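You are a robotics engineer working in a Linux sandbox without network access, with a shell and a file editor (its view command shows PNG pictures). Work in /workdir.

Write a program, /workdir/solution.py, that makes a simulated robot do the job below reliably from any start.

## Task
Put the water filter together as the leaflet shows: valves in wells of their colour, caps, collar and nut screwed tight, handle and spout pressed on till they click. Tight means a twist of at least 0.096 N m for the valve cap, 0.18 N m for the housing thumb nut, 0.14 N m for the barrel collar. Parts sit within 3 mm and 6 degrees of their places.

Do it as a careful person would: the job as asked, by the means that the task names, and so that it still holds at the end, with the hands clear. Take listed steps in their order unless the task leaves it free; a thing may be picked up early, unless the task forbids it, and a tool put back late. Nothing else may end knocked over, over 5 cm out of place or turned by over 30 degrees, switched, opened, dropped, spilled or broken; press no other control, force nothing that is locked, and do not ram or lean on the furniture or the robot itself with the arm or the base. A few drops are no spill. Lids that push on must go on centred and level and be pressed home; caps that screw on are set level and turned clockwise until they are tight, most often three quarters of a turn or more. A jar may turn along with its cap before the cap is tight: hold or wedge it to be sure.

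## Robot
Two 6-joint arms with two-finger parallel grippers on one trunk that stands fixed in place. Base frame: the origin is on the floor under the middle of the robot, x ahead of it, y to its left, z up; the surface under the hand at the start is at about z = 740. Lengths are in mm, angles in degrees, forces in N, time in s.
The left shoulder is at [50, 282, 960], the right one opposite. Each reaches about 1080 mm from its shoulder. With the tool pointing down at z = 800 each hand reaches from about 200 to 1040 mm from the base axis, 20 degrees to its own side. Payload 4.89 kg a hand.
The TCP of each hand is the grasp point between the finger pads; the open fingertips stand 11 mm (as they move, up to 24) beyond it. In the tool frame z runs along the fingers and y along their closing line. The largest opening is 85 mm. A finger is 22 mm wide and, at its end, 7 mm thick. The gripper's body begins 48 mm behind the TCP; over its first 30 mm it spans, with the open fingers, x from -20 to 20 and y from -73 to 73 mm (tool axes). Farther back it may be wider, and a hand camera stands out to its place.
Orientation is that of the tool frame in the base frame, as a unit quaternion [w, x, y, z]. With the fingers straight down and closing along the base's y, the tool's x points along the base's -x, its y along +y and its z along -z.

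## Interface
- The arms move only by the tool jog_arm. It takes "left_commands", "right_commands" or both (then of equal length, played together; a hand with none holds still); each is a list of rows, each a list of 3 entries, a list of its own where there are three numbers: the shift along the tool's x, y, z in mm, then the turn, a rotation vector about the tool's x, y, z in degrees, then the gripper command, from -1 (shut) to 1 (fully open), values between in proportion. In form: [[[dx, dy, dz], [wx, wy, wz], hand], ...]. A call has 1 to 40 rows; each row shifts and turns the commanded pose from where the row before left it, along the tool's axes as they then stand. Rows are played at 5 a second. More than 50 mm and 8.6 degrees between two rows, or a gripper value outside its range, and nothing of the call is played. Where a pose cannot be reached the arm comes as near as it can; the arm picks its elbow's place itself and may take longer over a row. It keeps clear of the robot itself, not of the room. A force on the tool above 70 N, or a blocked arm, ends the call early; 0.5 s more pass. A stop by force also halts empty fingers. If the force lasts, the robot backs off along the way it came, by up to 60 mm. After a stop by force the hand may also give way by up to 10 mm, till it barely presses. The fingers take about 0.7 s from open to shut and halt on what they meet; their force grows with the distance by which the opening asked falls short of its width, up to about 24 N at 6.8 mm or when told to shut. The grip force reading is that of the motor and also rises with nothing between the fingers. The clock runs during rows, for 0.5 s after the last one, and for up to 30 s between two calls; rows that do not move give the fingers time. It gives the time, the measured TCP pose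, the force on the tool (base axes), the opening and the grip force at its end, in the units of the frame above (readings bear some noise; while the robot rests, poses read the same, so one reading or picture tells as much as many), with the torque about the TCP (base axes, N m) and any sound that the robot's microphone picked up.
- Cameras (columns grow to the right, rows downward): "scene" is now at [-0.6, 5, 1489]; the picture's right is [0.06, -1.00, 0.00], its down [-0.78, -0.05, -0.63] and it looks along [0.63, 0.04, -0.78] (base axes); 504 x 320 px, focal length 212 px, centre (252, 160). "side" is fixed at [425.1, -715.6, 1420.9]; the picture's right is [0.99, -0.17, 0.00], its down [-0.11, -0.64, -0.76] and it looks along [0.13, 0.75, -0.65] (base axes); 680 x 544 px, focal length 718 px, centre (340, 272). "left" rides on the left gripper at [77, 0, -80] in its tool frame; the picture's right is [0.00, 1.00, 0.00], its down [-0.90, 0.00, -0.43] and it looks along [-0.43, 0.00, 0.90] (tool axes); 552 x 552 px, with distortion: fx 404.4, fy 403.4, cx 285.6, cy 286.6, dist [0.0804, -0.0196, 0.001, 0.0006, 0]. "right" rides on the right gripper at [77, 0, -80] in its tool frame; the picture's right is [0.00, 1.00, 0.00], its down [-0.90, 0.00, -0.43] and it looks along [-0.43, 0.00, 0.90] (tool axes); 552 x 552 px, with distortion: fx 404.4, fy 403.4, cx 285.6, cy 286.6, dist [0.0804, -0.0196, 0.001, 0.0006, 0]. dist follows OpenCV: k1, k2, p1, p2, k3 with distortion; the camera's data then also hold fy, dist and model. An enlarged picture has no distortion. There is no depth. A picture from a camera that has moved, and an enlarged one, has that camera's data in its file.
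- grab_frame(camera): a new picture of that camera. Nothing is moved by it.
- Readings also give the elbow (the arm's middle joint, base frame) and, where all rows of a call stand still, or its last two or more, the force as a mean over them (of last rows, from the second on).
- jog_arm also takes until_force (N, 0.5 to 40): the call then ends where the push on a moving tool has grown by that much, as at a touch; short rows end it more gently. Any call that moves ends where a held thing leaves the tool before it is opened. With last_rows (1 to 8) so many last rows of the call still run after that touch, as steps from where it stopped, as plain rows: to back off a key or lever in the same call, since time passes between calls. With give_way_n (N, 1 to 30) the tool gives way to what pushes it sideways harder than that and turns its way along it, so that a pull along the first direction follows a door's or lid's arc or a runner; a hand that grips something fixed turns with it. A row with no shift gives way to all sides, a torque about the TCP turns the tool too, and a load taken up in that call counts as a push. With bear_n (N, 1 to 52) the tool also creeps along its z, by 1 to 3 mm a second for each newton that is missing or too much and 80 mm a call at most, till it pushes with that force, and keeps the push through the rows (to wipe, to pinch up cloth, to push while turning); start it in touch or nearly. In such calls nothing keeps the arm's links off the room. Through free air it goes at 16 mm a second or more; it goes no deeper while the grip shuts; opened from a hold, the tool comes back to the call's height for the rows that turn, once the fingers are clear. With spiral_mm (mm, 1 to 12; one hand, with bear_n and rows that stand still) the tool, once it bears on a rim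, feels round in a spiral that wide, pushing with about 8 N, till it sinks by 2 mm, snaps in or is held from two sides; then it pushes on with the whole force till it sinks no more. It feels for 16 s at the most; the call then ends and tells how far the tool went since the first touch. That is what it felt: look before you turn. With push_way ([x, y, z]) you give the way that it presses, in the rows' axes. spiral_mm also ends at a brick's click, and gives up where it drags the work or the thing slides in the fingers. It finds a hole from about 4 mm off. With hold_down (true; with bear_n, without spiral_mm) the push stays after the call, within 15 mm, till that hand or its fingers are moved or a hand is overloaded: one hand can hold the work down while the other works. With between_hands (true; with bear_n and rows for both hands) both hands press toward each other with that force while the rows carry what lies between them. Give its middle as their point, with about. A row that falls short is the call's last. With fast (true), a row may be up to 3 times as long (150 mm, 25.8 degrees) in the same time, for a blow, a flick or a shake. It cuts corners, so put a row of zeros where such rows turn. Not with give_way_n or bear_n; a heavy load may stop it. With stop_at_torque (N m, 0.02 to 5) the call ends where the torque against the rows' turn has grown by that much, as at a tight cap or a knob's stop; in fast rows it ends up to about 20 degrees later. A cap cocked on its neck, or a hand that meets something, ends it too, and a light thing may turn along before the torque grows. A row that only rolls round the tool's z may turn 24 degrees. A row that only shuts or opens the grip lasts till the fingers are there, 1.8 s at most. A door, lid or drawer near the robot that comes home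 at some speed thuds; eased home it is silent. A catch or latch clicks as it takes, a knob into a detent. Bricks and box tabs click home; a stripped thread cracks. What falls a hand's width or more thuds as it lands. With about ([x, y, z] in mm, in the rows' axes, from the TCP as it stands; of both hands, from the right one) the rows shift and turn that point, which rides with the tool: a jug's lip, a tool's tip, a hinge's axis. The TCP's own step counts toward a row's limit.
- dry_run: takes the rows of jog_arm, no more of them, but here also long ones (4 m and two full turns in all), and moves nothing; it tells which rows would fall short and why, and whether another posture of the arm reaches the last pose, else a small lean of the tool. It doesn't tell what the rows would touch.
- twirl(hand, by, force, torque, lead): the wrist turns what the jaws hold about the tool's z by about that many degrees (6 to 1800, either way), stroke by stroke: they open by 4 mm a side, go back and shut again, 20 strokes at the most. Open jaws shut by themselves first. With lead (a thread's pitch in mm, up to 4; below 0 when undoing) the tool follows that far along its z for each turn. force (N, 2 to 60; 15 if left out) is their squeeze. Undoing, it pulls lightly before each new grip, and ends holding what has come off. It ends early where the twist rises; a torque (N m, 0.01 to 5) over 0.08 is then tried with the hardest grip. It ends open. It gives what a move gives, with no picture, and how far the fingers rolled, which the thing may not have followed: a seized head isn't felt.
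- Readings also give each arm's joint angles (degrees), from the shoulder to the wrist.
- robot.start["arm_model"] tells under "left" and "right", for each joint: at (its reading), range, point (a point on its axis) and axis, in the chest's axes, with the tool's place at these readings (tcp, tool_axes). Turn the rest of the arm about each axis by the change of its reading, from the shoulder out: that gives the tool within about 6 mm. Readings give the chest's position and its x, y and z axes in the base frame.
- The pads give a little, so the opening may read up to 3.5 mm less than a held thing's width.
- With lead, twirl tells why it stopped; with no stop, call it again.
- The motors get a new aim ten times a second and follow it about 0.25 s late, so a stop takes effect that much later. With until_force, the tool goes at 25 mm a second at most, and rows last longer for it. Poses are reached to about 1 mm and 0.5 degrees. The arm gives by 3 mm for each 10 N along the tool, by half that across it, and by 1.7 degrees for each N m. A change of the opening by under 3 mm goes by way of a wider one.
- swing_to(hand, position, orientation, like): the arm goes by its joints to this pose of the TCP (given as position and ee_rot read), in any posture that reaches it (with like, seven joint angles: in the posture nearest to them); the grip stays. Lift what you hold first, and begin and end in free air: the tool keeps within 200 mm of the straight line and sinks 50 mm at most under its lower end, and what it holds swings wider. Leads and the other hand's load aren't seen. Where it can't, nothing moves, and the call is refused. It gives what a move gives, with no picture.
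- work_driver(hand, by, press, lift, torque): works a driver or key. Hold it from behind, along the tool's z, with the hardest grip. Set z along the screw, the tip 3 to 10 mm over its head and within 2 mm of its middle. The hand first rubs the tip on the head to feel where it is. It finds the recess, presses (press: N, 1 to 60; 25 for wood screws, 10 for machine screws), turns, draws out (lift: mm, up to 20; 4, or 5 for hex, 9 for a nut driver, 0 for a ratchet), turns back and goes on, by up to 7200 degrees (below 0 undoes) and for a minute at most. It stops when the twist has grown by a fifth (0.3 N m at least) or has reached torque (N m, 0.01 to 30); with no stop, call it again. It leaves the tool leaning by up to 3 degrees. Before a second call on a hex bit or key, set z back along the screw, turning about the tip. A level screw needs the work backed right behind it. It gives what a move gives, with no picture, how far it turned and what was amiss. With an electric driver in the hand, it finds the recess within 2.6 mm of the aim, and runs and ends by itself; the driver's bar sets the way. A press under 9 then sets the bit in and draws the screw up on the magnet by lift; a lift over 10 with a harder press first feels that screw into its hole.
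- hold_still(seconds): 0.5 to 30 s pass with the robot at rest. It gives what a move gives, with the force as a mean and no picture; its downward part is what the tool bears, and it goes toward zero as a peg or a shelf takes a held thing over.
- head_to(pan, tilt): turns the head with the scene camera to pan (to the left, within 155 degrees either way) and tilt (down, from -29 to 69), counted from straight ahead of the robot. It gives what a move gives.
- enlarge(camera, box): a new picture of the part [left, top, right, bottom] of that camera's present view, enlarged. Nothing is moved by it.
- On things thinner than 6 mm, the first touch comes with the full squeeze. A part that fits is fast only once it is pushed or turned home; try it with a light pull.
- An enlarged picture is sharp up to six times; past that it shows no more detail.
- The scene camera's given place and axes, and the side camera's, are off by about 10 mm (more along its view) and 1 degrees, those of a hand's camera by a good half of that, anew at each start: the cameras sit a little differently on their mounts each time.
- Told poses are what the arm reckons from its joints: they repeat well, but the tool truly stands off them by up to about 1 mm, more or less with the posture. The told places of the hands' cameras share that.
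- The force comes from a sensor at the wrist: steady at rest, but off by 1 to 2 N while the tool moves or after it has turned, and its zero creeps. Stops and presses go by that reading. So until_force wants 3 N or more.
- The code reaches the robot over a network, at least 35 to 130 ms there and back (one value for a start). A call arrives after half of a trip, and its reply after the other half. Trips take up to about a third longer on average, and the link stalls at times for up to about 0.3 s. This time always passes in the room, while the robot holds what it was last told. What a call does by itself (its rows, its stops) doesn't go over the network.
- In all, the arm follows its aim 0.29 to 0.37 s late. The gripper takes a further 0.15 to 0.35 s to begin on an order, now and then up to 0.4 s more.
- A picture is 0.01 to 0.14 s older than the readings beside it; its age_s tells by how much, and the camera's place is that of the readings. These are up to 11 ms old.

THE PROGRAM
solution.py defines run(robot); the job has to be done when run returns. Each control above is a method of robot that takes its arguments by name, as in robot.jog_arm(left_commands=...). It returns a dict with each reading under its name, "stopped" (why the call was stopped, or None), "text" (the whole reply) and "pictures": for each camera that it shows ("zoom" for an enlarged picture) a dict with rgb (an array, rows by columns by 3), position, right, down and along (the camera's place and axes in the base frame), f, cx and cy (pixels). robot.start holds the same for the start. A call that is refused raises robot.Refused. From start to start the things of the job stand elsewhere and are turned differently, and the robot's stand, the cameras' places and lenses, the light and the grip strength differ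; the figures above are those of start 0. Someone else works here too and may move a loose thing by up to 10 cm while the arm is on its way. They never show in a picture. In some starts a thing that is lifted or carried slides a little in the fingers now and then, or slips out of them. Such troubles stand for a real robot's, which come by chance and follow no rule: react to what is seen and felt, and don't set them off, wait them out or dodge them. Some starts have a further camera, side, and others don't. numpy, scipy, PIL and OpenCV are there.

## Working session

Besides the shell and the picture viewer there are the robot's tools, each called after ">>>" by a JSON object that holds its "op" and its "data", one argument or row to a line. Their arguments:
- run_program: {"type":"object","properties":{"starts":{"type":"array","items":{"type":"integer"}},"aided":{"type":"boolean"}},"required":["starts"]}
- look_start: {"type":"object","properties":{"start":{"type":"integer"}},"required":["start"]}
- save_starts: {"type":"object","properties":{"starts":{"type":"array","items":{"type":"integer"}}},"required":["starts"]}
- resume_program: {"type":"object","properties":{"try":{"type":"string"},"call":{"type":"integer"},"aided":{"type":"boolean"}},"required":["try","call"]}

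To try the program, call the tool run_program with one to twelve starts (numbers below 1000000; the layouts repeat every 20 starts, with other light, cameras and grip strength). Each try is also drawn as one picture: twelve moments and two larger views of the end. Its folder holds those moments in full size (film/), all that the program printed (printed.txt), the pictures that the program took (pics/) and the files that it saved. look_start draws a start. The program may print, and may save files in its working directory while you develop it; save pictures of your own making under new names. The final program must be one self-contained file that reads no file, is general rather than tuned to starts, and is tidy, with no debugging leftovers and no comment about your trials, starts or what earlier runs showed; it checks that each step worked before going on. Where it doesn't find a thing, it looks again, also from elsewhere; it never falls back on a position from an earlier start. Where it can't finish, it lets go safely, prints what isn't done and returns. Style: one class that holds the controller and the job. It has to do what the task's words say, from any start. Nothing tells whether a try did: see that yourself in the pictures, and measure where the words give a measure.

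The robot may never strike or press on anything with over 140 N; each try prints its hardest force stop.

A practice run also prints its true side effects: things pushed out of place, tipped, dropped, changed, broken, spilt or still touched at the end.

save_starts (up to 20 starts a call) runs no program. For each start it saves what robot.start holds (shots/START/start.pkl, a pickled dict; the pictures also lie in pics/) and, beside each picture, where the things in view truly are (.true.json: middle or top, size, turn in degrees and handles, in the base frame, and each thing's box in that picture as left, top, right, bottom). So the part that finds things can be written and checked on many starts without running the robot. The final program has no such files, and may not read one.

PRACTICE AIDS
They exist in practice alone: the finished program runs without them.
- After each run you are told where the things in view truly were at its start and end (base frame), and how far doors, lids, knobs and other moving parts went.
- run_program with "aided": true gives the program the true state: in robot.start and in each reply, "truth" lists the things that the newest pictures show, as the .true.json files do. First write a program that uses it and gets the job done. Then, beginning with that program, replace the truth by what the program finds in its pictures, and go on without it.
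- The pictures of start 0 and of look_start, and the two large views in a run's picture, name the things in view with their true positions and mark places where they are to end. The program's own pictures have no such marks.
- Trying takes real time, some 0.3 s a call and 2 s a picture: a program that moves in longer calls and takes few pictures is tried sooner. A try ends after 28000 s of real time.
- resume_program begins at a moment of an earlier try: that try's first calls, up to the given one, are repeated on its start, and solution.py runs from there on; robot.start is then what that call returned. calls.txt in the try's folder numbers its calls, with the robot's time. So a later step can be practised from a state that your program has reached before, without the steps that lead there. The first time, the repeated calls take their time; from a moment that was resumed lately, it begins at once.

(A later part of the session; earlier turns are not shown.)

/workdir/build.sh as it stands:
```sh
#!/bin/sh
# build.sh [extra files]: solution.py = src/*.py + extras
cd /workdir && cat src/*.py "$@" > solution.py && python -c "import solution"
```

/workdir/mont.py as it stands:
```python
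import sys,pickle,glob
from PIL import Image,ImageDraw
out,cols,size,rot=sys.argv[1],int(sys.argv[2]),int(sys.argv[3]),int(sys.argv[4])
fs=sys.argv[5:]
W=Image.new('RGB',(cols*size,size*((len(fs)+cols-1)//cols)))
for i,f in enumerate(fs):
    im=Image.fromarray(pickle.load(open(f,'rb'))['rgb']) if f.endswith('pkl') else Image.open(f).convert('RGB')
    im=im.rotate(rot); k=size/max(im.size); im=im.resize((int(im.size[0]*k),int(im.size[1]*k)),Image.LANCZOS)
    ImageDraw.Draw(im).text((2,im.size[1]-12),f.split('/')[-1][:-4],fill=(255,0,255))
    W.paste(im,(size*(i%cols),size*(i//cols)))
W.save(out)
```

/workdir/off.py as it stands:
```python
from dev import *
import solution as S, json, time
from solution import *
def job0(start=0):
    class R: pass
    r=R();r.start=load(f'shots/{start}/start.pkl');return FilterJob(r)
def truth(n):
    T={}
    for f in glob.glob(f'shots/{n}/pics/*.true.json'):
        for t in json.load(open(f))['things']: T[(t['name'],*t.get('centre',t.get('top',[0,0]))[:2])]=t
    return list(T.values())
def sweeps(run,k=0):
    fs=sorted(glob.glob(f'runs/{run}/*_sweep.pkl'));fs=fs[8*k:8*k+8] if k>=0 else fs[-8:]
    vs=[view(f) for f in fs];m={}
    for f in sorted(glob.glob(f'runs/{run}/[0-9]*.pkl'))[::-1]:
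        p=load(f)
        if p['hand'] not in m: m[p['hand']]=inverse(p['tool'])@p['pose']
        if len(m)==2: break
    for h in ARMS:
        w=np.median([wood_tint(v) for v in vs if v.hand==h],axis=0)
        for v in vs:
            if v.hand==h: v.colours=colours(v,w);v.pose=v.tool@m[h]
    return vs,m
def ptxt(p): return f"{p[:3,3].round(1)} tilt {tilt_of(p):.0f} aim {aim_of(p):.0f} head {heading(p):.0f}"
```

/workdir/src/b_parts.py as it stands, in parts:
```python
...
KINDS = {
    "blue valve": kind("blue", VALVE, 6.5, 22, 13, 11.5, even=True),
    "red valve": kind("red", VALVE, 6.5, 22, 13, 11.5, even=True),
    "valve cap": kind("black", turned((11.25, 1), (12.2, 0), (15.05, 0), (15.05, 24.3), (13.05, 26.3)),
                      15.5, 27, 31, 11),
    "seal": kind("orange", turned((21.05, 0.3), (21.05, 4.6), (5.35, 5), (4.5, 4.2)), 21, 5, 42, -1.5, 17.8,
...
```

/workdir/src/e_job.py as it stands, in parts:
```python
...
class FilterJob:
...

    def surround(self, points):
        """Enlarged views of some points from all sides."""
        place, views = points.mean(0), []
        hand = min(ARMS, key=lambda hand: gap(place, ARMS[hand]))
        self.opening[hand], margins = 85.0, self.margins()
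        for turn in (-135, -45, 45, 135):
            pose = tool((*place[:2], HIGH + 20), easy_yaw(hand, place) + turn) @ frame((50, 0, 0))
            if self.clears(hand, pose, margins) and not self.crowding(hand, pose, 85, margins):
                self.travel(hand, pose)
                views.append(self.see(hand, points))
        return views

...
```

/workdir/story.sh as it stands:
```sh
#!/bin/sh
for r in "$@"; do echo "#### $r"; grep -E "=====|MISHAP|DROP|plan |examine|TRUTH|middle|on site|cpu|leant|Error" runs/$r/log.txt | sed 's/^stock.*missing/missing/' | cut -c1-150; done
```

>>> {"op": "run_program", "data": {
  "starts": [0,2,4,6,8,9,12,14],
  "aided": true
}}

```text
start 0: the program ran to its end; ended at 501 s after 201 calls; force stops 0; side effects: none; picture: runs/014_start0/film.png
truly, at the start (base frame, mm): filter base middle [616.0, -50.0, 801.0], turned -89.0 degrees; red valve middle [523.0, 103.0, 751.0], turned -133.0 degrees; blue valve middle [749.0, -7.0, 751.0], turned -108.0 degrees; seal middle [507.0, -141.0, 760.0], turned -123.0 degrees; seal middle [469.0, -200.0, 760.0], turned -123.0 degrees; carbon core middle [743.0, -52.0, 775.0], turned 64.0 degrees; ceramic element middle [713.0, -148.0, 775.0], turned -143.0 degrees; filter housing middle [466.0, -294.0, 782.0], turned -79.0 degrees; piston middle [701.0, 170.0, 806.0], turned -65.0 degrees; valve cap middle [457.0, 319.0, 753.0], turned -60.0 degrees; valve cap middle [518.0, 15.0, 753.0], turned 80.0 degrees; housing thumb nut middle [602.0, -247.0, 747.0], turned -63.0 degrees; barrel collar middle [569.0, 232.0, 748.0], turned -54.0 degrees; pump handle middle [426.0, 93.0, 756.0], turned -54.0 degrees; spout middle [636.0, -321.0, 771.0], turned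 -77.0 degrees; piston stand middle [701.0, 170.0, 752.0], turned -65.0 degrees
truly, at the end (base frame, mm): filter base middle [616.0, -50.0, 801.0], turned -89.0 degrees; red valve middle [523.0, 103.0, 751.0], turned -133.0 degrees; blue valve middle [749.0, -7.0, 751.0], turned -108.0 degrees; seal middle [507.0, -141.0, 760.0], turned -123.0 degrees; seal middle [469.0, -200.0, 760.0], turned -123.0 degrees; carbon core middle [743.0, -52.0, 775.0], turned 64.0 degrees; ceramic element middle [713.0, -148.0, 775.0], turned -143.0 degrees; filter housing middle [617.0, -120.0, 808.0], turned -178.0 degrees; piston middle [701.0, 170.0, 806.0], turned -65.0 degrees; valve cap middle [457.0, 319.0, 753.0], turned -60.0 degrees; valve cap middle [518.0, 15.0, 753.0], turned 80.0 degrees; housing thumb nut middle [617.0, -121.0, 857.0], turned 70.0 degrees; barrel collar middle [569.0, 232.0, 748.0], turned -54.0 degrees; pump handle middle [426.0, 93.0, 756.0], turned -54.0 degrees; spout middle [636.0, -321.0, 771.0], turned -77.0 degrees
filter housing: laid
housing thumb nut: laid
done 2 500.7

start 2: the program ran to its end; ended at 618 s after 245 calls; force stops 0; side effects: none; picture: runs/014_start2/film.png
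truly, at the start (base frame, mm): filter base middle [604.0, -5.0, 801.0], turned -92.0 degrees; red valve middle [395.0, 415.0, 751.0], turned 118.0 degrees; blue valve middle [434.0, 261.0, 751.0], turned -3.0 degrees; seal middle [397.0, -51.0, 760.0], turned -70.0 degrees; seal middle [421.0, -117.0, 760.0], turned -70.0 degrees; carbon core middle [515.0, -259.0, 775.0], turned -14.0 degrees; ceramic element middle [508.0, -170.0, 775.0], turned -157.0 degrees; filter housing middle [380.0, -347.0, 782.0], turned -158.0 degrees; piston middle [702.0, 172.0, 806.0], turned -76.0 degrees; valve cap middle [490.0, 203.0, 753.0], turned 0.0 degrees; valve cap middle [596.0, 184.0, 753.0], turned 3.0 degrees; housing thumb nut middle [427.0, -207.0, 747.0], turned -172.0 degrees; barrel collar middle [415.0, 319.0, 748.0], turned 162.0 degrees; pump handle middle [639.0, 261.0, 756.0], turned 128.0 degrees; spout middle [417.0, -271.0, 771.0], turned 41.0 degrees; piston stand middle [702.0, 172.0, 752.0], turned -76.0 degrees
truly, at the end (base frame, mm): filter base middle [604.0, -5.0, 801.0], turned -92.0 degrees; red valve middle [395.0, 415.0, 751.0], turned 118.0 degrees; blue valve middle [434.0, 261.0, 751.0], turned -3.0 degrees; seal middle [397.0, -51.0, 760.0], turned -70.0 degrees; seal middle [421.0, -117.0, 760.0], turned -70.0 degrees; carbon core middle [515.0, -259.0, 775.0], turned -14.0 degrees; ceramic element middle [508.0, -170.0, 775.0], turned -157.0 degrees; filter housing middle [380.0, -347.0, 782.0], turned -158.0 degrees; piston middle [702.0, 172.0, 806.0], turned -76.0 degrees; valve cap middle [425.0, 159.0, 753.0], turned 12.0 degrees; valve cap middle [603.0, -12.0, 780.0], turned 72.0 degrees; housing thumb nut middle [427.0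, -207.0, 747.0], turned -172.0 degrees; barrel collar middle [415.0, 319.0, 748.0], turned 162.0 degrees; pump handle middle [639.0, 261.0, 756.0], turned 128.0 degrees; spout middle [599.0, -152.0, 801.0], turned -91.0 degrees
spout: laid
valve cap: laid
done 2 617.6

start 4: the program ran to its end; ended at 453 s after 185 calls; force stops 0; side effects: none; picture: runs/014_start4/film.png
truly, at the start (base frame, mm): filter base middle [590.0, 94.0, 801.0], turned -83.0 degrees; red valve middle [325.0, 111.0, 751.0], turned 133.0 degrees; blue valve middle [431.0, 73.0, 751.0], turned 38.0 degrees; seal middle [384.0, -37.0, 760.0], turned -94.0 degrees; seal middle [379.0, -107.0, 760.0], turned -94.0 degrees; carbon core middle [560.0, -123.0, 775.0], turned -114.0 degrees; ceramic element middle [632.0, -154.0, 775.0], turned -144.0 degrees; filter housing middle [460.0, -140.0, 782.0], turned -90.0 degrees; piston middle [606.0, 348.0, 806.0], turned -126.0 degrees; valve cap middle [385.0, 259.0, 753.0], turned -139.0 degrees; valve cap middle [324.0, 172.0, 753.0], turned 40.0 degrees; housing thumb nut middle [497.0, 93.0, 747.0], turned 70.0 degrees; barrel collar middle [402.0, 418.0, 748.0], turned 92.0 degrees; pump handle middle [504.0, 475.0, 756.0], turned 30.0 degrees; spout middle [387.0, -234.0, 771.0], turned 49.0 degrees; piston stand middle [606.0, 348.0, 752.0], turned -126.0 degrees
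truly, at the end (base frame, mm): filter base middle [590.0, 94.0, 801.0], turned -83.0 degrees; red valve middle [325.0, 111.0, 751.0], turned 133.0 degrees; blue valve middle [431.0, 73.0, 751.0], turned 38.0 degrees; seal middle [384.0, -37.0, 760.0], turned -94.0 degrees; seal middle [379.0, -107.0, 760.0], turned -94.0 degrees; carbon core middle [560.0, -123.0, 775.0], turned -114.0 degrees; ceramic element middle [632.0, -154.0, 775.0], turned -144.0 degrees; filter housing middle [460.0, -140.0, 782.0], turned -90.0 degrees; piston middle [584.0, 148.0, 822.0], turned 171.0 degrees; valve cap middle [385.0, 259.0, 753.0], turned -139.0 degrees; valve cap middle [324.0, 172.0, 753.0], turned 40.0 degrees; housing thumb nut middle [497.0, 93.0, 747.0], turned 70.0 degrees; barrel collar middle [584.0, 147.0, 840.0], turned 20.0 degrees; pump handle middle [504.0, 475.0, 756.0], turned 30.0 degrees; spout middle [387.0, -234.0, 771.0], turned 49.0 degrees; piston stand middle [606.0, 348.0, 752.0], turned -126.0 degrees
piston: laid
barrel collar: laid
done 2 453.0

start 6: the program ran to its end; ended at 764 s after 308 calls; force stops 0; side effects: none; picture: runs/014_start6/film.png
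truly, at the start (base frame, mm): filter base middle [591.0, 81.0, 801.0], turned -65.0 degrees; red valve middle [370.0, 243.0, 751.0], turned 79.0 degrees; blue valve middle [366.0, 188.0, 751.0], turned -17.0 degrees; seal middle [439.0, 3.0, 760.0], turned -90.0 degrees; seal middle [440.0, -67.0, 760.0], turned -90.0 degrees; carbon core middle [419.0, 161.0, 775.0], turned -21.0 degrees; ceramic element middle [358.0, 54.0, 775.0], turned -11.0 degrees; filter housing middle [527.0, -303.0, 782.0], turned 96.0 degrees; piston middle [568.0, 308.0, 806.0], turned -59.0 degrees; valve cap middle [630.0, 389.0, 753.0], turned -86.0 degrees; valve cap middle [568.0, 431.0, 753.0], turned 74.0 degrees; housing thumb nut middle [374.0, -185.0, 747.0], turned 89.0 degrees; barrel collar middle [481.0, 477.0, 748.0], turned 41.0 degrees; pump handle middle [608.0, 528.0, 756.0], turned -178.0 degrees; spout middle [349.0, -66.0, 771.0], turned -22.0 degrees; seal rest middle [439.0, -32.0, 753.0], turned -90.0 degrees
truly, at the end (base frame, mm): filter base middle [591.0, 81.0, 801.0], turned -65.0 degrees; red valve middle [370.0, 243.0, 751.0], turned 79.0 degrees; blue valve middle [366.0, 188.0, 751.0], turned -17.0 degrees; seal middle [439.0, 3.0, 760.0], turned -90.0 degrees; seal middle [440.0, -67.0, 760.0], turned -90.0 degrees; carbon core middle [419.0, 161.0, 775.0], turned -21.0 degrees; ceramic element middle [358.0, 54.0, 775.0], turned -11.0 degrees; filter housing middle [527.0, -303.0, 782.0], turned 96.0 degrees; piston middle [569.0, 130.0, 822.0], turned -84.0 degrees; valve cap middle [630.0, 389.0, 753.0], turned -86.0 degrees; valve cap middle [568.0, 431.0, 753.0], turned 74.0 degrees; housing thumb nut middle [374.0, -185.0, 747.0], turned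 89.0 degrees; barrel collar middle [481.0, 477.0, 748.0], turned 41.0 degrees; pump handle middle [569.0, 130.0, 881.0], turned -43.0 degrees; spout middle [586.0, -79.0, 748.0], turned -144.0 degrees; piston stand middle [568.0, 308.0, 752.0], turned -59.0 degrees
pump handle: laid
spout: the spout slipped out of the fingers
spout: the right hand did not get to its place (stopped in row 8 (right hand): the force on the tool changed by as much as was asked; the commanded pose now lies on the row's line, as far along as the tool got)
spout: the right hand did not get to its place (stopped in row 9 (right hand): the force on the tool changed by as much as was asked; the commanded pose now lies on the row's line, as far along as the tool got)
spout: the right hand did not get to its place (stopped in row 8 (right hand): the force on the tool changed by as much as was asked; the commanded pose now lies on the row's line, as far along as the tool got)
spout: the right hand did not get to its place (stopped in row 10 (right hand): the force on the tool changed by as much as was asked; the commanded pose now lies on the row's line, as far along as the tool got)
FAILED spout
done 2 764.1

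start 8: the program ran to its end; ended at 293 s after 154 calls; force stops 0; side effects: none; picture: runs/014_start8/film.png
truly, at the start (base frame, mm): filter base middle [658.0, 64.0, 801.0], turned -97.0 degrees; red valve middle [811.0, 349.0, 751.0], turned -58.0 degrees; blue valve middle [844.0, 296.0, 751.0], turned 11.0 degrees; seal middle [541.0, -39.0, 760.0], turned -90.0 degrees; seal middle [541.0, -109.0, 760.0], turned -90.0 degrees; carbon core middle [661.0, -131.0, 775.0], turned 98.0 degrees; ceramic element middle [527.0, -266.0, 775.0], turned 169.0 degrees; filter housing middle [716.0, -286.0, 782.0], turned -175.0 degrees; piston middle [644.0, 292.0, 806.0], turned -82.0 degrees; valve cap middle [442.0, 248.0, 753.0], turned -22.0 degrees; valve cap middle [482.0, 132.0, 753.0], turned -167.0 degrees; housing thumb nut middle [748.0, -58.0, 747.0], turned 84.0 degrees; barrel collar middle [567.0, 397.0, 748.0], turned -10.0 degrees; pump handle middle [501.0, 308.0, 756.0], turned 179.0 degrees; spout middle [762.0, 213.0, 771.0], turned 172.0 degrees; piston stand middle [644.0, 292.0, 752.0], turned -82.0 degrees
truly, at the end (base frame, mm): filter base middle [658.0, 64.0, 801.0], turned -97.0 degrees; red valve middle [811.0, 349.0, 751.0], turned -58.0 degrees; blue valve middle [839.0, 113.0, 747.0], turned -70.0 degrees; seal middle [541.0, -39.0, 760.0], turned -90.0 degrees; seal middle [541.0, -109.0, 760.0], turned -90.0 degrees; carbon core middle [661.0, -131.0, 775.0], turned 98.0 degrees; ceramic element middle [527.0, -266.0, 775.0], turned 169.0 degrees; filter housing middle [716.0, -286.0, 782.0], turned -175.0 degrees; piston middle [644.0, 292.0, 806.0], turned -82.0 degrees; valve cap middle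 [442.0, 248.0, 753.0], turned -22.0 degrees; valve cap middle [482.0, 132.0, 753.0], turned -167.0 degrees; housing thumb nut middle [748.0, -58.0, 747.0], turned 84.0 degrees; barrel collar middle [567.0, 397.0, 748.0], turned -10.0 degrees; pump handle middle [501.0, 308.0, 756.0], turned 179.0 degrees; spout middle [762.0, 213.0, 771.0], turned 172.0 degrees
blue valve: the blue valve slipped out of the fingers
blue valve: no blue valve was found within reach
blue valve: no blue valve was found within reach
blue valve: no blue valve was found within reach
blue valve: no blue valve was found within reach
FAILED blue valve
done 0 293.4

start 9: the program ran to its end; ended at 840 s after 392 calls; force stops 0; side effects: none; picture: runs/014_start9/film.png
truly, at the start (base frame, mm): filter base middle [514.0, -44.0, 801.0], turned -92.0 degrees; red valve middle [415.0, 92.0, 751.0], turned -47.0 degrees; blue valve middle [633.0, -251.0, 751.0], turned -159.0 degrees; seal middle [356.0, -160.0, 760.0], turned -67.0 degrees; seal middle [383.0, -224.0, 760.0], turned -67.0 degrees; carbon core middle [438.0, -90.0, 775.0], turned -26.0 degrees; ceramic element middle [629.0, -175.0, 775.0], turned -157.0 degrees; filter housing middle [653.0, 5.0, 782.0], turned 163.0 degrees; piston middle [448.0, 224.0, 806.0], turned -92.0 degrees; valve cap middle [363.0, 47.0, 753.0], turned 17.0 degrees; valve cap middle [432.0, 142.0, 753.0], turned 105.0 degrees; housing thumb nut middle [478.0, -298.0, 747.0], turned 165.0 degrees; barrel collar middle [364.0, 298.0, 748.0], turned 176.0 degrees; pump handle middle [619.0, -83.0, 756.0], turned -169.0 degrees; spout middle [353.0, 118.0, 771.0], turned 180.0 degrees; piston stand middle [448.0, 224.0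, 752.0], turned -92.0 degrees
truly, at the end (base frame, mm): filter base middle [514.0, -44.0, 801.0], turned -92.0 degrees; red valve middle [415.0, 92.0, 751.0], turned -47.0 degrees; blue valve middle [633.0, -251.0, 751.0], turned -159.0 degrees; seal middle [356.0, -160.0, 760.0], turned -67.0 degrees; seal middle [657.0, 200.0, 761.0], turned 180.0 degrees; carbon core middle [438.0, -90.0, 775.0], turned -26.0 degrees; ceramic element middle [629.0, -175.0, 775.0], turned -157.0 degrees; filter housing middle [653.0, 5.0, 782.0], turned 163.0 degrees; piston middle [448.0, 224.0, 806.0], turned -92.0 degrees; valve cap middle [363.0, 47.0, 753.0], turned 17.0 degrees; valve cap middle [432.0, 142.0, 753.0], turned 105.0 degrees; housing thumb nut middle [478.0, -298.0, 747.0], turned 165.0 degrees; barrel collar middle [364.0, 298.0, 748.0], turned 176.0 degrees; pump handle middle [619.0, -83.0, 756.0], turned -169.0 degrees; spout middle [353.0, 118.0, 771.0], turned 180.0 degrees; piston stand middle [448.0, 224.0, 752.0], turned -92.0 degrees
seal: the seal slipped out of the fingers
seal: the seal could not be stood up
seal: the seal could not be stood up
seal: the seal could not be stood up
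seal: the seal could not be stood up
FAILED seal
done 0 840.3

start 12: the program ran to its end; ended at 585 s after 220 calls; force stops 0; side effects: none; picture: runs/014_start12/film.png
truly, at the start (base frame, mm): filter base middle [530.0, 37.0, 801.0], turned -92.0 degrees; red valve middle [629.0, -58.0, 751.0], turned 174.0 degrees; blue valve middle [381.0, 128.0, 751.0], turned 53.0 degrees; seal middle [432.0, -87.0, 760.0], turned -97.0 degrees; seal middle [423.0, -156.0, 760.0], turned -97.0 degrees; carbon core middle [639.0, 150.0, 775.0], turned -24.0 degrees; ceramic element middle [588.0, -158.0, 775.0], turned -97.0 degrees; filter housing middle [715.0, 145.0, 782.0], turned -149.0 degrees; piston middle [720.0, 230.0, 806.0], turned -92.0 degrees; valve cap middle [542.0, 319.0, 753.0], turned 141.0 degrees; valve cap middle [519.0, 458.0, 753.0], turned -40.0 degrees; housing thumb nut middle [442.0, -261.0, 747.0], turned 149.0 degrees; barrel collar middle [726.0, 353.0, 748.0], turned -151.0 degrees; pump handle middle [417.0, 467.0, 756.0], turned 179.0 degrees; spout middle [348.0, -98.0, 771.0], turned 179.0 degrees; seal rest middle [427.0, -122.0, 753.0], turned -97.0 degrees
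truly, at the end (base frame, mm): filter base middle [530.0, 37.0, 801.0], turned -92.0 degrees; red valve middle [629.0, -58.0, 751.0], turned 174.0 degrees; blue valve middle [381.0, 128.0, 751.0], turned 53.0 degrees; seal middle [432.0, -87.0, 760.0], turned -97.0 degrees; seal middle [423.0, -156.0, 760.0], turned -97.0 degrees; carbon core middle [644.0, 246.0, 751.0], turned 4.0 degrees; ceramic element middle [588.0, -158.0, 775.0], turned -97.0 degrees; filter housing middle [597.0, 88.0, 766.0], turned 176.0 degrees; piston middle [720.0, 230.0, 806.0], turned -92.0 degrees; valve cap middle [542.0, 319.0, 753.0], turned 141.0 degrees; valve cap middle [519.0, 458.0, 753.0], turned -40.0 degrees; housing thumb nut middle [442.0, -261.0, 747.0], turned 149.0 degrees; barrel collar middle [726.0, 353.0, 748.0], turned -151.0 degrees; pump handle middle [417.0, 467.0, 756.0], turned 179.0 degrees; spout middle [348.0, -98.0, 771.0], turned 179.0 degrees
filter housing: the filter housing slipped out of the fingers
filter housing: the left hand did not get to its place (stopped in row 14 (left hand): the force on the tool changed by as much as was asked; the commanded pose now lies on the row's line, as far along as the tool got)
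filter housing: the left hand did not get to its place (stopped in row 14 (left hand): the force on the tool changed by as much as was asked; the commanded pose now lies on the row's line, as far along as the tool got)
filter housing: the left hand did not get to its place (stopped in row 14 (left hand): the force on the tool changed by as much as was asked; the commanded pose now lies on the row's line, as far along as the tool got)
filter housing: the left hand did not get to its place (stopped in row 14 (left hand): the force on the tool changed by as much as was asked; the commanded pose now lies on the row's line, as far along as the tool got)
FAILED filter housing
done 0 585.3

start 14: the program ran to its end; ended at 857 s after 357 calls; force stops 0; side effects: none; picture: runs/014_start14/film.png
truly, at the start (base frame, mm): filter base middle [521.0, -88.0, 801.0], turned 115.0 degrees; red valve middle [434.0, 218.0, 751.0], turned 87.0 degrees; blue valve middle [354.0, 151.0, 751.0], turned 55.0 degrees; seal middle [375.0, -184.0, 760.0], turned -95.0 degrees; seal middle [369.0, -254.0, 760.0], turned -95.0 degrees; carbon core middle [311.0, -92.0, 775.0], turned 168.0 degrees; ceramic element middle [549.0, -321.0, 775.0], turned 175.0 degrees; filter housing middle [462.0, -355.0, 782.0], turned -69.0 degrees; piston middle [561.0, 150.0, 806.0], turned -113.0 degrees; valve cap middle [511.0, 350.0, 753.0], turned -25.0 degrees; valve cap middle [677.0, 116.0, 753.0], turned -118.0 degrees; housing thumb nut middle [390.0, -366.0, 747.0], turned 11.0 degrees; barrel collar middle [627.0, 249.0, 748.0], turned 24.0 degrees; pump handle middle [466.0, 131.0, 756.0], turned 71.0 degrees; spout middle [306.0, 181.0, 771.0], turned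 -74.0 degrees; leaflet middle [752.0, -143.0, 873.0], turned -88.0 degrees
truly, at the end (base frame, mm): filter base middle [521.0, -88.0, 801.0], turned 114.0 degrees; red valve middle [434.0, 218.0, 751.0], turned 87.0 degrees; blue valve middle [354.0, 151.0, 751.0], turned 55.0 degrees; seal middle [375.0, -184.0, 760.0], turned -95.0 degrees; seal middle [369.0, -254.0, 760.0], turned -95.0 degrees; carbon core middle [311.0, -92.0, 775.0], turned 168.0 degrees; ceramic element middle [549.0, -321.0, 775.0], turned 175.0 degrees; filter housing middle [462.0, -355.0, 782.0], turned -69.0 degrees; piston middle [543.0, -137.0, 822.0], turned -164.0 degrees; valve cap middle [511.0, 350.0, 753.0], turned -25.0 degrees; valve cap middle [677.0, 116.0, 753.0], turned -118.0 degrees; housing thumb nut middle [390.0, -366.0, 747.0], turned 11.0 degrees; barrel collar middle [542.0, -137.0, 840.0], turned -90.0 degrees; pump handle middle [618.0, -124.0, 759.0], turned 150.0 degrees; spout middle [306.0, 181.0, 771.0], turned -74.0 degrees; seal rest middle [372.0, -219.0, 753.0], turned -95.0 degrees
piston: the piston slipped out of the fingers
barrel collar: the barrel collar slipped out of the fingers
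pump handle: the pump handle slipped out of the fingers
pump handle: the right hand did not get to its place (stopped in row 14 (right hand): the force on the tool changed by as much as was asked; the commanded pose now lies on the row's line, as far along as the tool got)
pump handle: the right hand did not get to its place (stopped in row 14 (right hand): the force on the tool changed by as much as was asked; the commanded pose now lies on the row's line, as far along as the tool got)
pump handle: the right hand did not get to its place (stopped in row 14 (right hand): the force on the tool changed by as much as was asked; the commanded pose now lies on the row's line, as far along as the tool got)
pump handle: the right hand did not get to its place (stopped in row 14 (right hand): the force on the tool changed by as much as was asked; the commanded pose now lies on the row's line, as far along as the tool got)
FAILED pump handle
done 2 856.5
```

```bash
cd /workdir; ./story.sh 014_start0 014_start2 014_start4 | grep -v "fit examine"; ./story.sh 014_start6 | grep -v "fit examine" | head -36
```

```text
#### 014_start0
===== filter housing rod
missing [] cpu 31
plan right filter housing [ 465.8 -293.8  740. ] tilt 0 aim 24 head 0 cost 0.0 ready False lean 40 w 52
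MISHAP laid
on site? no
TRUTH [([461.0, 199.0, 782.0], -79.0, 0)]
examine filter housing [460.7 198.8 739. ] tilt 1 aim 52 head 0
examined True [461.1 199.6 738.7] tilt 0 aim -168 head -0
TRUTH [([461.0, 199.0, 782.0], -79.0, 0)]
  middle [460.98 199.61 780.52]
missing [] cpu 56
plan right filter housing [461.1 199.6 738.7] tilt 0 aim -168 head -0 cost 7.4 ready True lean 0 w 52
===== housing thumb nut rod
plan right housing thumb nut [ 601.5 -246.4  740. ] tilt 0 aim 122 head 0 cost 2.5 ready False lean 40 w 30
MISHAP laid
on site? no
TRUTH [([545.0, -360.0, 747.0], -93.0, 0)]
examine housing thumb nut [ 544.2 -359.6  758.8] tilt 175 aim -53 head -180
examined True [ 544.5 -360.   739.9] tilt 1 aim 12 head -0
TRUTH [([545.0, -360.0, 747.0], -93.0, 0)]
  middle [ 544.61 -360.02  749.51]
missing [] cpu 19
plan right housing thumb nut [ 544.5 -360.   739.9] tilt 1 aim 12 head -0 cost 7.9 ready True lean 0 w 30
#### 014_start2
===== spout nipple
examine valve cap [491.4 204.8 740.5] tilt 5 aim -140 head -0
examined False 
TRUTH [([490.0, 203.0, 753.0], 0.0, 0), ([596.0, 184.0, 753.0], 3.0, 0)]
examine valve cap [ 634.5 -145.8  753.5] tilt 89 aim 179 head 178
examined False 
TRUTH [([490.0, 203.0, 753.0], 0.0, 0), ([596.0, 184.0, 753.0], 3.0, 0)]
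missing ['valve cap'] cpu 67
plan left spout [ 406.6 -279.1  740. ] tilt 0 aim -118 head 40 cost 1.0 ready False lean 40 w 23
MISHAP laid
on site? no
TRUTH [([693.0, -260.0, 771.0], -29.0, 0)]
examine spout [ 681.3 -252.1  738.7] tilt 1 aim -50 head -30
examined True [ 681.5 -253.2  739.3] tilt 0 aim -12 head -29
TRUTH [([693.0, -260.0, 771.0], -29.0, 0)]
  middle [ 681.56 -253.23  750.8 ]
examine valve cap [490.6 205.1 741. ] tilt 4 aim -118 head -0
examined True [490.6 203.5 740.8] tilt 1 aim 109 head 0
TRUTH [([490.0, 203.0, 753.0], 0.0, 0), ([596.0, 184.0, 753.0], 3.0, 0)]
  middle [490.46 203.81 753.91]
missing [] cpu 81
plan right spout [ 681.5 -253.2  739.3] tilt 0 aim -12 head -29 cost 7.6 ready True lean 0 w 23
===== valve cap blue well
plan left valve cap [490.6 203.5 740.8] tilt 1 aim 109 head 0 cost 0.9 ready False lean 40 w 31
MISHAP laid
on site? no
TRUTH [([425.0, 159.0, 753.0], 12.0, 0), ([596.0, 184.0, 753.0], 3.0, 0)]
examine valve cap [424.9 160.3 741. ] tilt 1 aim -111 head -0
examined False 
TRUTH [([425.0, 159.0, 753.0], 12.0, 0), ([596.0, 184.0, 753.0], 3.0, 0)]
examine valve cap [ 636.9 -142.4  761.1] tilt 92 aim 174 head -5
examined False 
TRUTH [([425.0, 159.0, 753.0], 12.0, 0), ([596.0, 184.0, 753.0], 3.0, 0)]
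examine valve cap [647.9 -84.2 771.8] tilt 91 aim 179 head -2
examined False 
TRUTH [([425.0, 159.0, 753.0], 12.0, 0), ([596.0, 184.0, 753.0], 3.0, 0)]
missing ['valve cap'] cpu 56
plan left valve cap [595.6 184.3 740. ] tilt 0 aim 140 head -0 cost 8.5 ready True lean 0 w 31
#### 014_start4
===== piston barrel
missing [] cpu 27
plan left piston [606.6 348.7 750. ] tilt 0 aim 169 head 0 cost 0.0 ready False lean 40 w 12
MISHAP laid
on site? no
TRUTH [([537.0, -238.0, 796.0], -136.0, 0)]
examine piston [ 536.9 -238.7  739. ] tilt 0 aim 101 head 0
examined True [ 537.4 -238.3  739.3] tilt 0 aim -122 head 0
TRUTH [([537.0, -238.0, 796.0], -136.0, 0)]
  middle [ 537.35 -238.48  795.93]
missing [] cpu 65
plan right piston [ 537.4 -238.3  739.3] tilt 0 aim -122 head 0 cost 7.7 ready True lean 0 w 12
===== barrel collar barrel
plan left barrel collar [401.9 417.6 740. ] tilt 0 aim -98 head -0 cost 1.6 ready False lean 40 w 49
MISHAP laid
on site? no
TRUTH [([490.0, 333.0, 748.0], 122.0, 0)]
examine barrel collar [490.7 332.5 739.5] tilt 1 aim -176 head -0
examined True [490.5 333.3 739.6] tilt 0 aim -144 head 0
TRUTH [([490.0, 333.0, 748.0], 122.0, 0)]
  middle [490.51 333.27 748.07]
missing [] cpu 42
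plan left barrel collar [490.5 333.3 739.6] tilt 0 aim -144 head 0 cost 7.5 ready True lean 0 w 49
#### 014_start6
===== piston barrel
examine spout [539.9 202.1 740.2] tilt 1 aim 113 head -39
examined False 
TRUTH [([349.0, -66.0, 771.0], -22.0, 0)]
examine spout [358.4 -60.9 816.6] tilt 174 aim -18 head 179
examined True [335.6 -61.8 739.7] tilt 0 aim 22 head -22
TRUTH [([349.0, -66.0, 771.0], -22.0, 0)]
  middle [335.65 -61.77 751.13]
missing [] cpu 107
plan left piston [567.7 308.4 750. ] tilt 0 aim 25 head 0 cost 5.9 ready True lean 0 w 12
===== pump handle barrel
plan left pump handle [606.9 528.4 740. ] tilt 0 aim -108 head 0 cost 3.3 ready False lean 40 w 42
MISHAP laid
on site? no
TRUTH [([691.0, 145.0, 756.0], 22.0, 0)]
examine pump handle [690.9 145.4 739.1] tilt 1 aim -118 head -0
examined True [690.4 145.4 739.4] tilt 0 aim 88 head 0
TRUTH [([691.0, 145.0, 756.0], 22.0, 0)]
  middle [690.43 145.48 754.96]
missing [] cpu 40
plan left pump handle [690.4 145.4 739.4] tilt 0 aim 88 head 0 cost 8.2 ready True lean 0 w 42
===== spout nipple
plan right spout [335.6 -61.8 739.7] tilt 0 aim 22 head -22 cost 8.7 ready True lean 0 w 23
DROP row 11 of 18
MISHAP the spout slipped out of the fingers
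on site? no
TRUTH [([586.0, -79.0, 748.0], -144.0, 92)]
examine spout [578.5 -46.8 750. ] tilt 86 aim -51 head -140
examined True [577.6 -46.4 750.9] tilt 90 aim -53 head -143
TRUTH [([586.0, -79.0, 748.0], -144.0, 92)]
  middle [584.53 -55.5  750.88]
missing [] cpu 42
plan right spout [577.6 -46.4 750.9] tilt 90 aim -53 head -143 cost 150.3 ready False lean 25 w 23.0
MISHAP the right hand did not get to its place (stopped in row 8 (right hand): the force on the tool changed by as much as was asked; the commanded po
on site? no
```

```bash
cd /workdir && ./story.sh 014_start8 | grep -v "fit examine"| head -16;  ./story.sh 014_start9 | grep -v "fit examine"| head -26; ./story.sh 014_start12 | grep -v "fit examine"| head -20;  ./story.sh 014_start14 | grep -v "fit examine"| head -46
```

```text
#### 014_start8
===== blue valve blue well
missing [] cpu 26
plan left blue valve [843.9 296.4 740. ] tilt 0 aim 164 head 0 cost 11.4 ready True lean 0 w 13
DROP row 9 of 19
MISHAP the blue valve slipped out of the fingers
on site? no
TRUTH [([839.0, 113.0, 747.0], -70.0, 90)]
missing ['blue valve'] cpu 10
MISHAP no blue valve was found within reach
on site? no
TRUTH [([839.0, 113.0, 747.0], -70.0, 90)]
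missing ['blue valve'] cpu 11
MISHAP no blue valve was found within reach
on site? no
TRUTH [([839.0, 113.0, 747.0], -70.0, 90)]
#### 014_start9
===== seal rod
missing [] cpu 31
plan right seal [ 382.4 -224.   757.8] tilt 0 aim -89 head -0 cost 5.6 ready True lean 0 w 42
DROP row 10 of 13
MISHAP the seal slipped out of the fingers
on site? no
TRUTH [([356.0, -160.0, 760.0], -67.0, 0), ([486.0, -116.0, 787.0], 100.0, 90)]
examine seal [ 483.1 -116.7  786. ] tilt 91 aim 8 head -172
examined True [ 483.6 -116.3  787. ] tilt 90 aim 9 head 15
TRUTH [([356.0, -160.0, 760.0], -67.0, 0), ([486.0, -116.0, 787.0], 100.0, 90)]
  middle [ 486.22 -115.91  787.02]
missing [] cpu 26
plan right seal [ 483.6 -116.3  787. ] tilt 90 aim 9 head 15 cost 52.5 ready False lean 25 w 42
plan right seal [ 563.2 -359.6  761.1] tilt 90 aim 1 head 124 cost 50.3 ready False lean 0 w 42
plan left seal [570.8 197.5 761.1] tilt 91 aim -61 head 84 cost 52.0 ready False lean 0 w 42
plan left seal [566.1 198.9 761. ] tilt 90 aim 28 head 97 cost 51.9 ready False lean 0 w 42
plan left seal [573.  194.  761.1] tilt 90 aim -59 head 16 cost 52.0 ready False lean 0 w 42
MISHAP the seal could not be stood up
missing [] cpu 10
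plan left seal [570.3 199.5 761. ] tilt 90 aim 28 head 135 cost 52.4 ready False lean 0 w 42
plan left seal [651.8 165.1 761.1] tilt 90 aim 61 head 153 cost 52.0 ready False lean 25 w 5
plan left seal [648.9 156.9 761.1] tilt 91 aim 59 head -29 cost 52.0 ready False lean 25 w 5
plan left seal [649.3 157.6 761. ] tilt 89 aim 60 head 114 cost 52.0 ready False lean 25 w 5
plan left seal [649.3 157.2 761. ] tilt 90 aim 91 head 1 cost 52.0 ready False lean 25 w 5
MISHAP the seal could not be stood up
#### 014_start12
===== filter housing rod
missing [] cpu 34
plan left filter housing [714.2 145.8 740. ] tilt 0 aim 8 head -0 cost 7.2 ready True lean 0 w 52
DROP row 6 of 16
MISHAP the filter housing slipped out of the fingers
on site? no
TRUTH [([597.0, 88.0, 766.0], 176.0, 90)]
examine filter housing [593.1  46.6 765.7] tilt 91 aim 85 head -91
examined True [594.   46.6 765.7] tilt 90 aim 86 head 140
TRUTH [([597.0, 88.0, 766.0], 176.0, 90)]
  middle [597.23  88.32 765.84]
examine carbon core [641.3 280.8 750.6] tilt 90 aim -85 head -91
examined True [645.8 211.6 750.9] tilt 90 aim 94 head -80
TRUTH [([644.0, 246.0, 751.0], 4.0, 90)]
  middle [643.14 246.16 750.76]
missing [] cpu 93
plan left filter housing [594.   46.6 765.7] tilt 90 aim 86 head 140 cost 84.1 ready False lean 50 w 53.4
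MISHAP the left hand did not get to its place (stopped in row 14 (left hand): the force on the tool changed by as much as was asked; the commanded pos
on site? no
#### 014_start14
===== piston barrel
missing [] cpu 32
plan left piston [561.4 150.4 750. ] tilt 0 aim 22 head 0 cost 7.4 ready True lean 0 w 12
DROP row 13 of 17
MISHAP the piston slipped out of the fingers
on site? no
TRUTH [([553.0, -95.0, 822.0], -119.0, 0)]
examine piston [552.8 -93.4 766.6] tilt 0 aim -156 head 0
examined True [552.9 -93.9 764.9] tilt 0 aim 75 head 0
TRUTH [([553.0, -95.0, 822.0], -119.0, 0)]
  middle [552.99 -93.66 821.53]
missing [] cpu 59
plan right piston [552.9 -93.9 764.9] tilt 0 aim 75 head 0 cost 5.9 ready True lean 0 w 12
===== barrel collar barrel
plan left barrel collar [626.9 249.6 740. ] tilt 0 aim -114 head -0 cost 9.0 ready True lean 0 w 49
DROP row 11 of 22
MISHAP the barrel collar slipped out of the fingers
on site? no
TRUTH [([584.0, 2.0, 748.0], -14.0, 0)]
examine barrel collar [583.8   2.9 741.1] tilt 1 aim -32 head -0
examined True [583.9   2.3 739.6] tilt 0 aim 91 head -0
TRUTH [([584.0, 2.0, 748.0], -14.0, 0)]
  middle [583.88   2.29 748.06]
missing [] cpu 37
plan right barrel collar [583.9   2.3 739.6] tilt 0 aim 91 head -0 cost 8.3 ready True lean 0 w 49
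===== pump handle barrel
plan right pump handle [465.4 130.7 740. ] tilt 0 aim 135 head 0 cost 7.7 ready True lean 0 w 42
DROP row 12 of 17
MISHAP the pump handle slipped out of the fingers
on site? no
TRUTH [([618.0, -124.0, 759.0], 150.0, 57)]
examine pump handle [ 612.2 -110.8  747.4] tilt 54 aim -63 head -72
examined True [ 611.3 -110.1  748.5] tilt 56 aim -61 head -72
TRUTH [([618.0, -124.0, 759.0], 150.0, 57)]
  middle [ 617.55 -121.45  757.19]
missing [] cpu 40
plan right pump handle [ 611.3 -110.1  748.5] tilt 56 aim -61 head -72 cost 329.4 ready False lean 16 w 42
MISHAP the right hand did not get to its place (stopped in row 14 (right hand): the force on the tool changed by as much as was asked; the commanded p
on site? no
TRUTH [([618.0, -124.0, 759.0], 150.0, 57)]
examine pump handle [ 610.8 -109.8  753.2] tilt 58 aim -61 head -64
examined True [ 611.3 -110.1  748.9] tilt 56 aim -61 head -56
TRUTH [([618.0, -124.0, 759.0], 150.0, 57)]
  middle [ 617.5  -121.39  757.5 ]
missing [] cpu 32
```

```bash
cd /workdir && ./build.sh; for r in 2 6 12 14; do grep -A12 "^examine " runs/014_start$r/log.txt | grep -E "^examine |pic" | cut -c1-24 | sed 's/  pic //; s/ surround//' | tr '\n' ' '; echo; done; python - <<'EOF'
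from off import *
print([t for t in truth(14) if t['name'] not in KINDS],[t for t in truth(10) if t['name'] not in KINDS])
EOF
```

```text
examine valve cap [491.4 18 19 20 21 examine valve cap [ 634. 22 23 24 25 examine spout [ 681.3 -2 40 41 42 43 examine valve cap [490.6 44 45 46 47 examine valve cap [424.9 66 67 68 69 examine valve cap [ 636. 70 71 72 73 examine valve cap [647.9 74 75 76 77 
examine spout [539.9 202 18 19 20 21 examine spout [358.4 -60 22 23 24 25 examine pump handle [690 44 45 46 47 examine spout [578.5 -46 66 67 68 69 examine spout [579.6 -44 84 85 86 87 examine spout [578.4 -45 102 103 104 105 examine spout [578.2 -46 120 121 122 123 
examine filter housing [ 32 33 34 35 examine carbon core [641 36 37 38 39 examine filter housing [ 54 55 56 57 examine filter housing [ 72 73 74 75 examine filter housing [ 90 91 92 93 
examine piston [552.8 -9 32 33 34 35 examine barrel collar [5 54 55 56 57 examine pump handle [ 61 76 77 78 79 examine pump handle [ 61 94 95 96 97 examine pump handle [ 61 112 113 114 115 examine pump handle [ 61 130 131 132 133 
[{'name': 'filter base', 'centre': [521.0, -88.0, 801.0], 'size': [308.0, 75.0, 123.0], 'yaw': 115.0, 'tilt': 0, 'foot_top_z': [740.0, 863.0], 'box': [-7, 59, 102, 201]}, {'name': 'leaflet', 'centre': [752.0, -143.0, 873.0], 'size': [420.0, 193.0, 265.0], 'yaw': -88.0, 'tilt': 0, 'foot_top_z': [740.0, 1005.0], 'box': [-10, 296, 160, 582]}] [{'name': 'filter base', 'centre': [530.0, 95.0, 801.0], 'size': [308.0, 75.0, 123.0], 'yaw': -75.0, 'tilt': 0, 'foot_top_z': [740.0, 863.0], 'box': [-6, 102, 70, 221]}, {'name': 'piston stand', 'centre': [390.0, 289.0, 752.0], 'size': [60.0, 60.0, 24.0], 'yaw': -92.0, 'tilt': 0, 'foot_top_z': [740.0, 764.0], 'box': [50, -5, 149, 46]}]
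```

```bash
cd /workdir && R=runs/014_start; python mont.py v/m.png 5 300 0 ${R}2/018* ${R}2/020* ${R}2/066* ${R}2/002* ${R}2/022* ${R}6/066* ${R}6/018* ${R}6/006* ${R}12/032* ${R}12/033* ${R}14/076* ${R}14/077* ${R}14/032* ${R}9/032* ${R}8/021*
```

```text
(no output)
```

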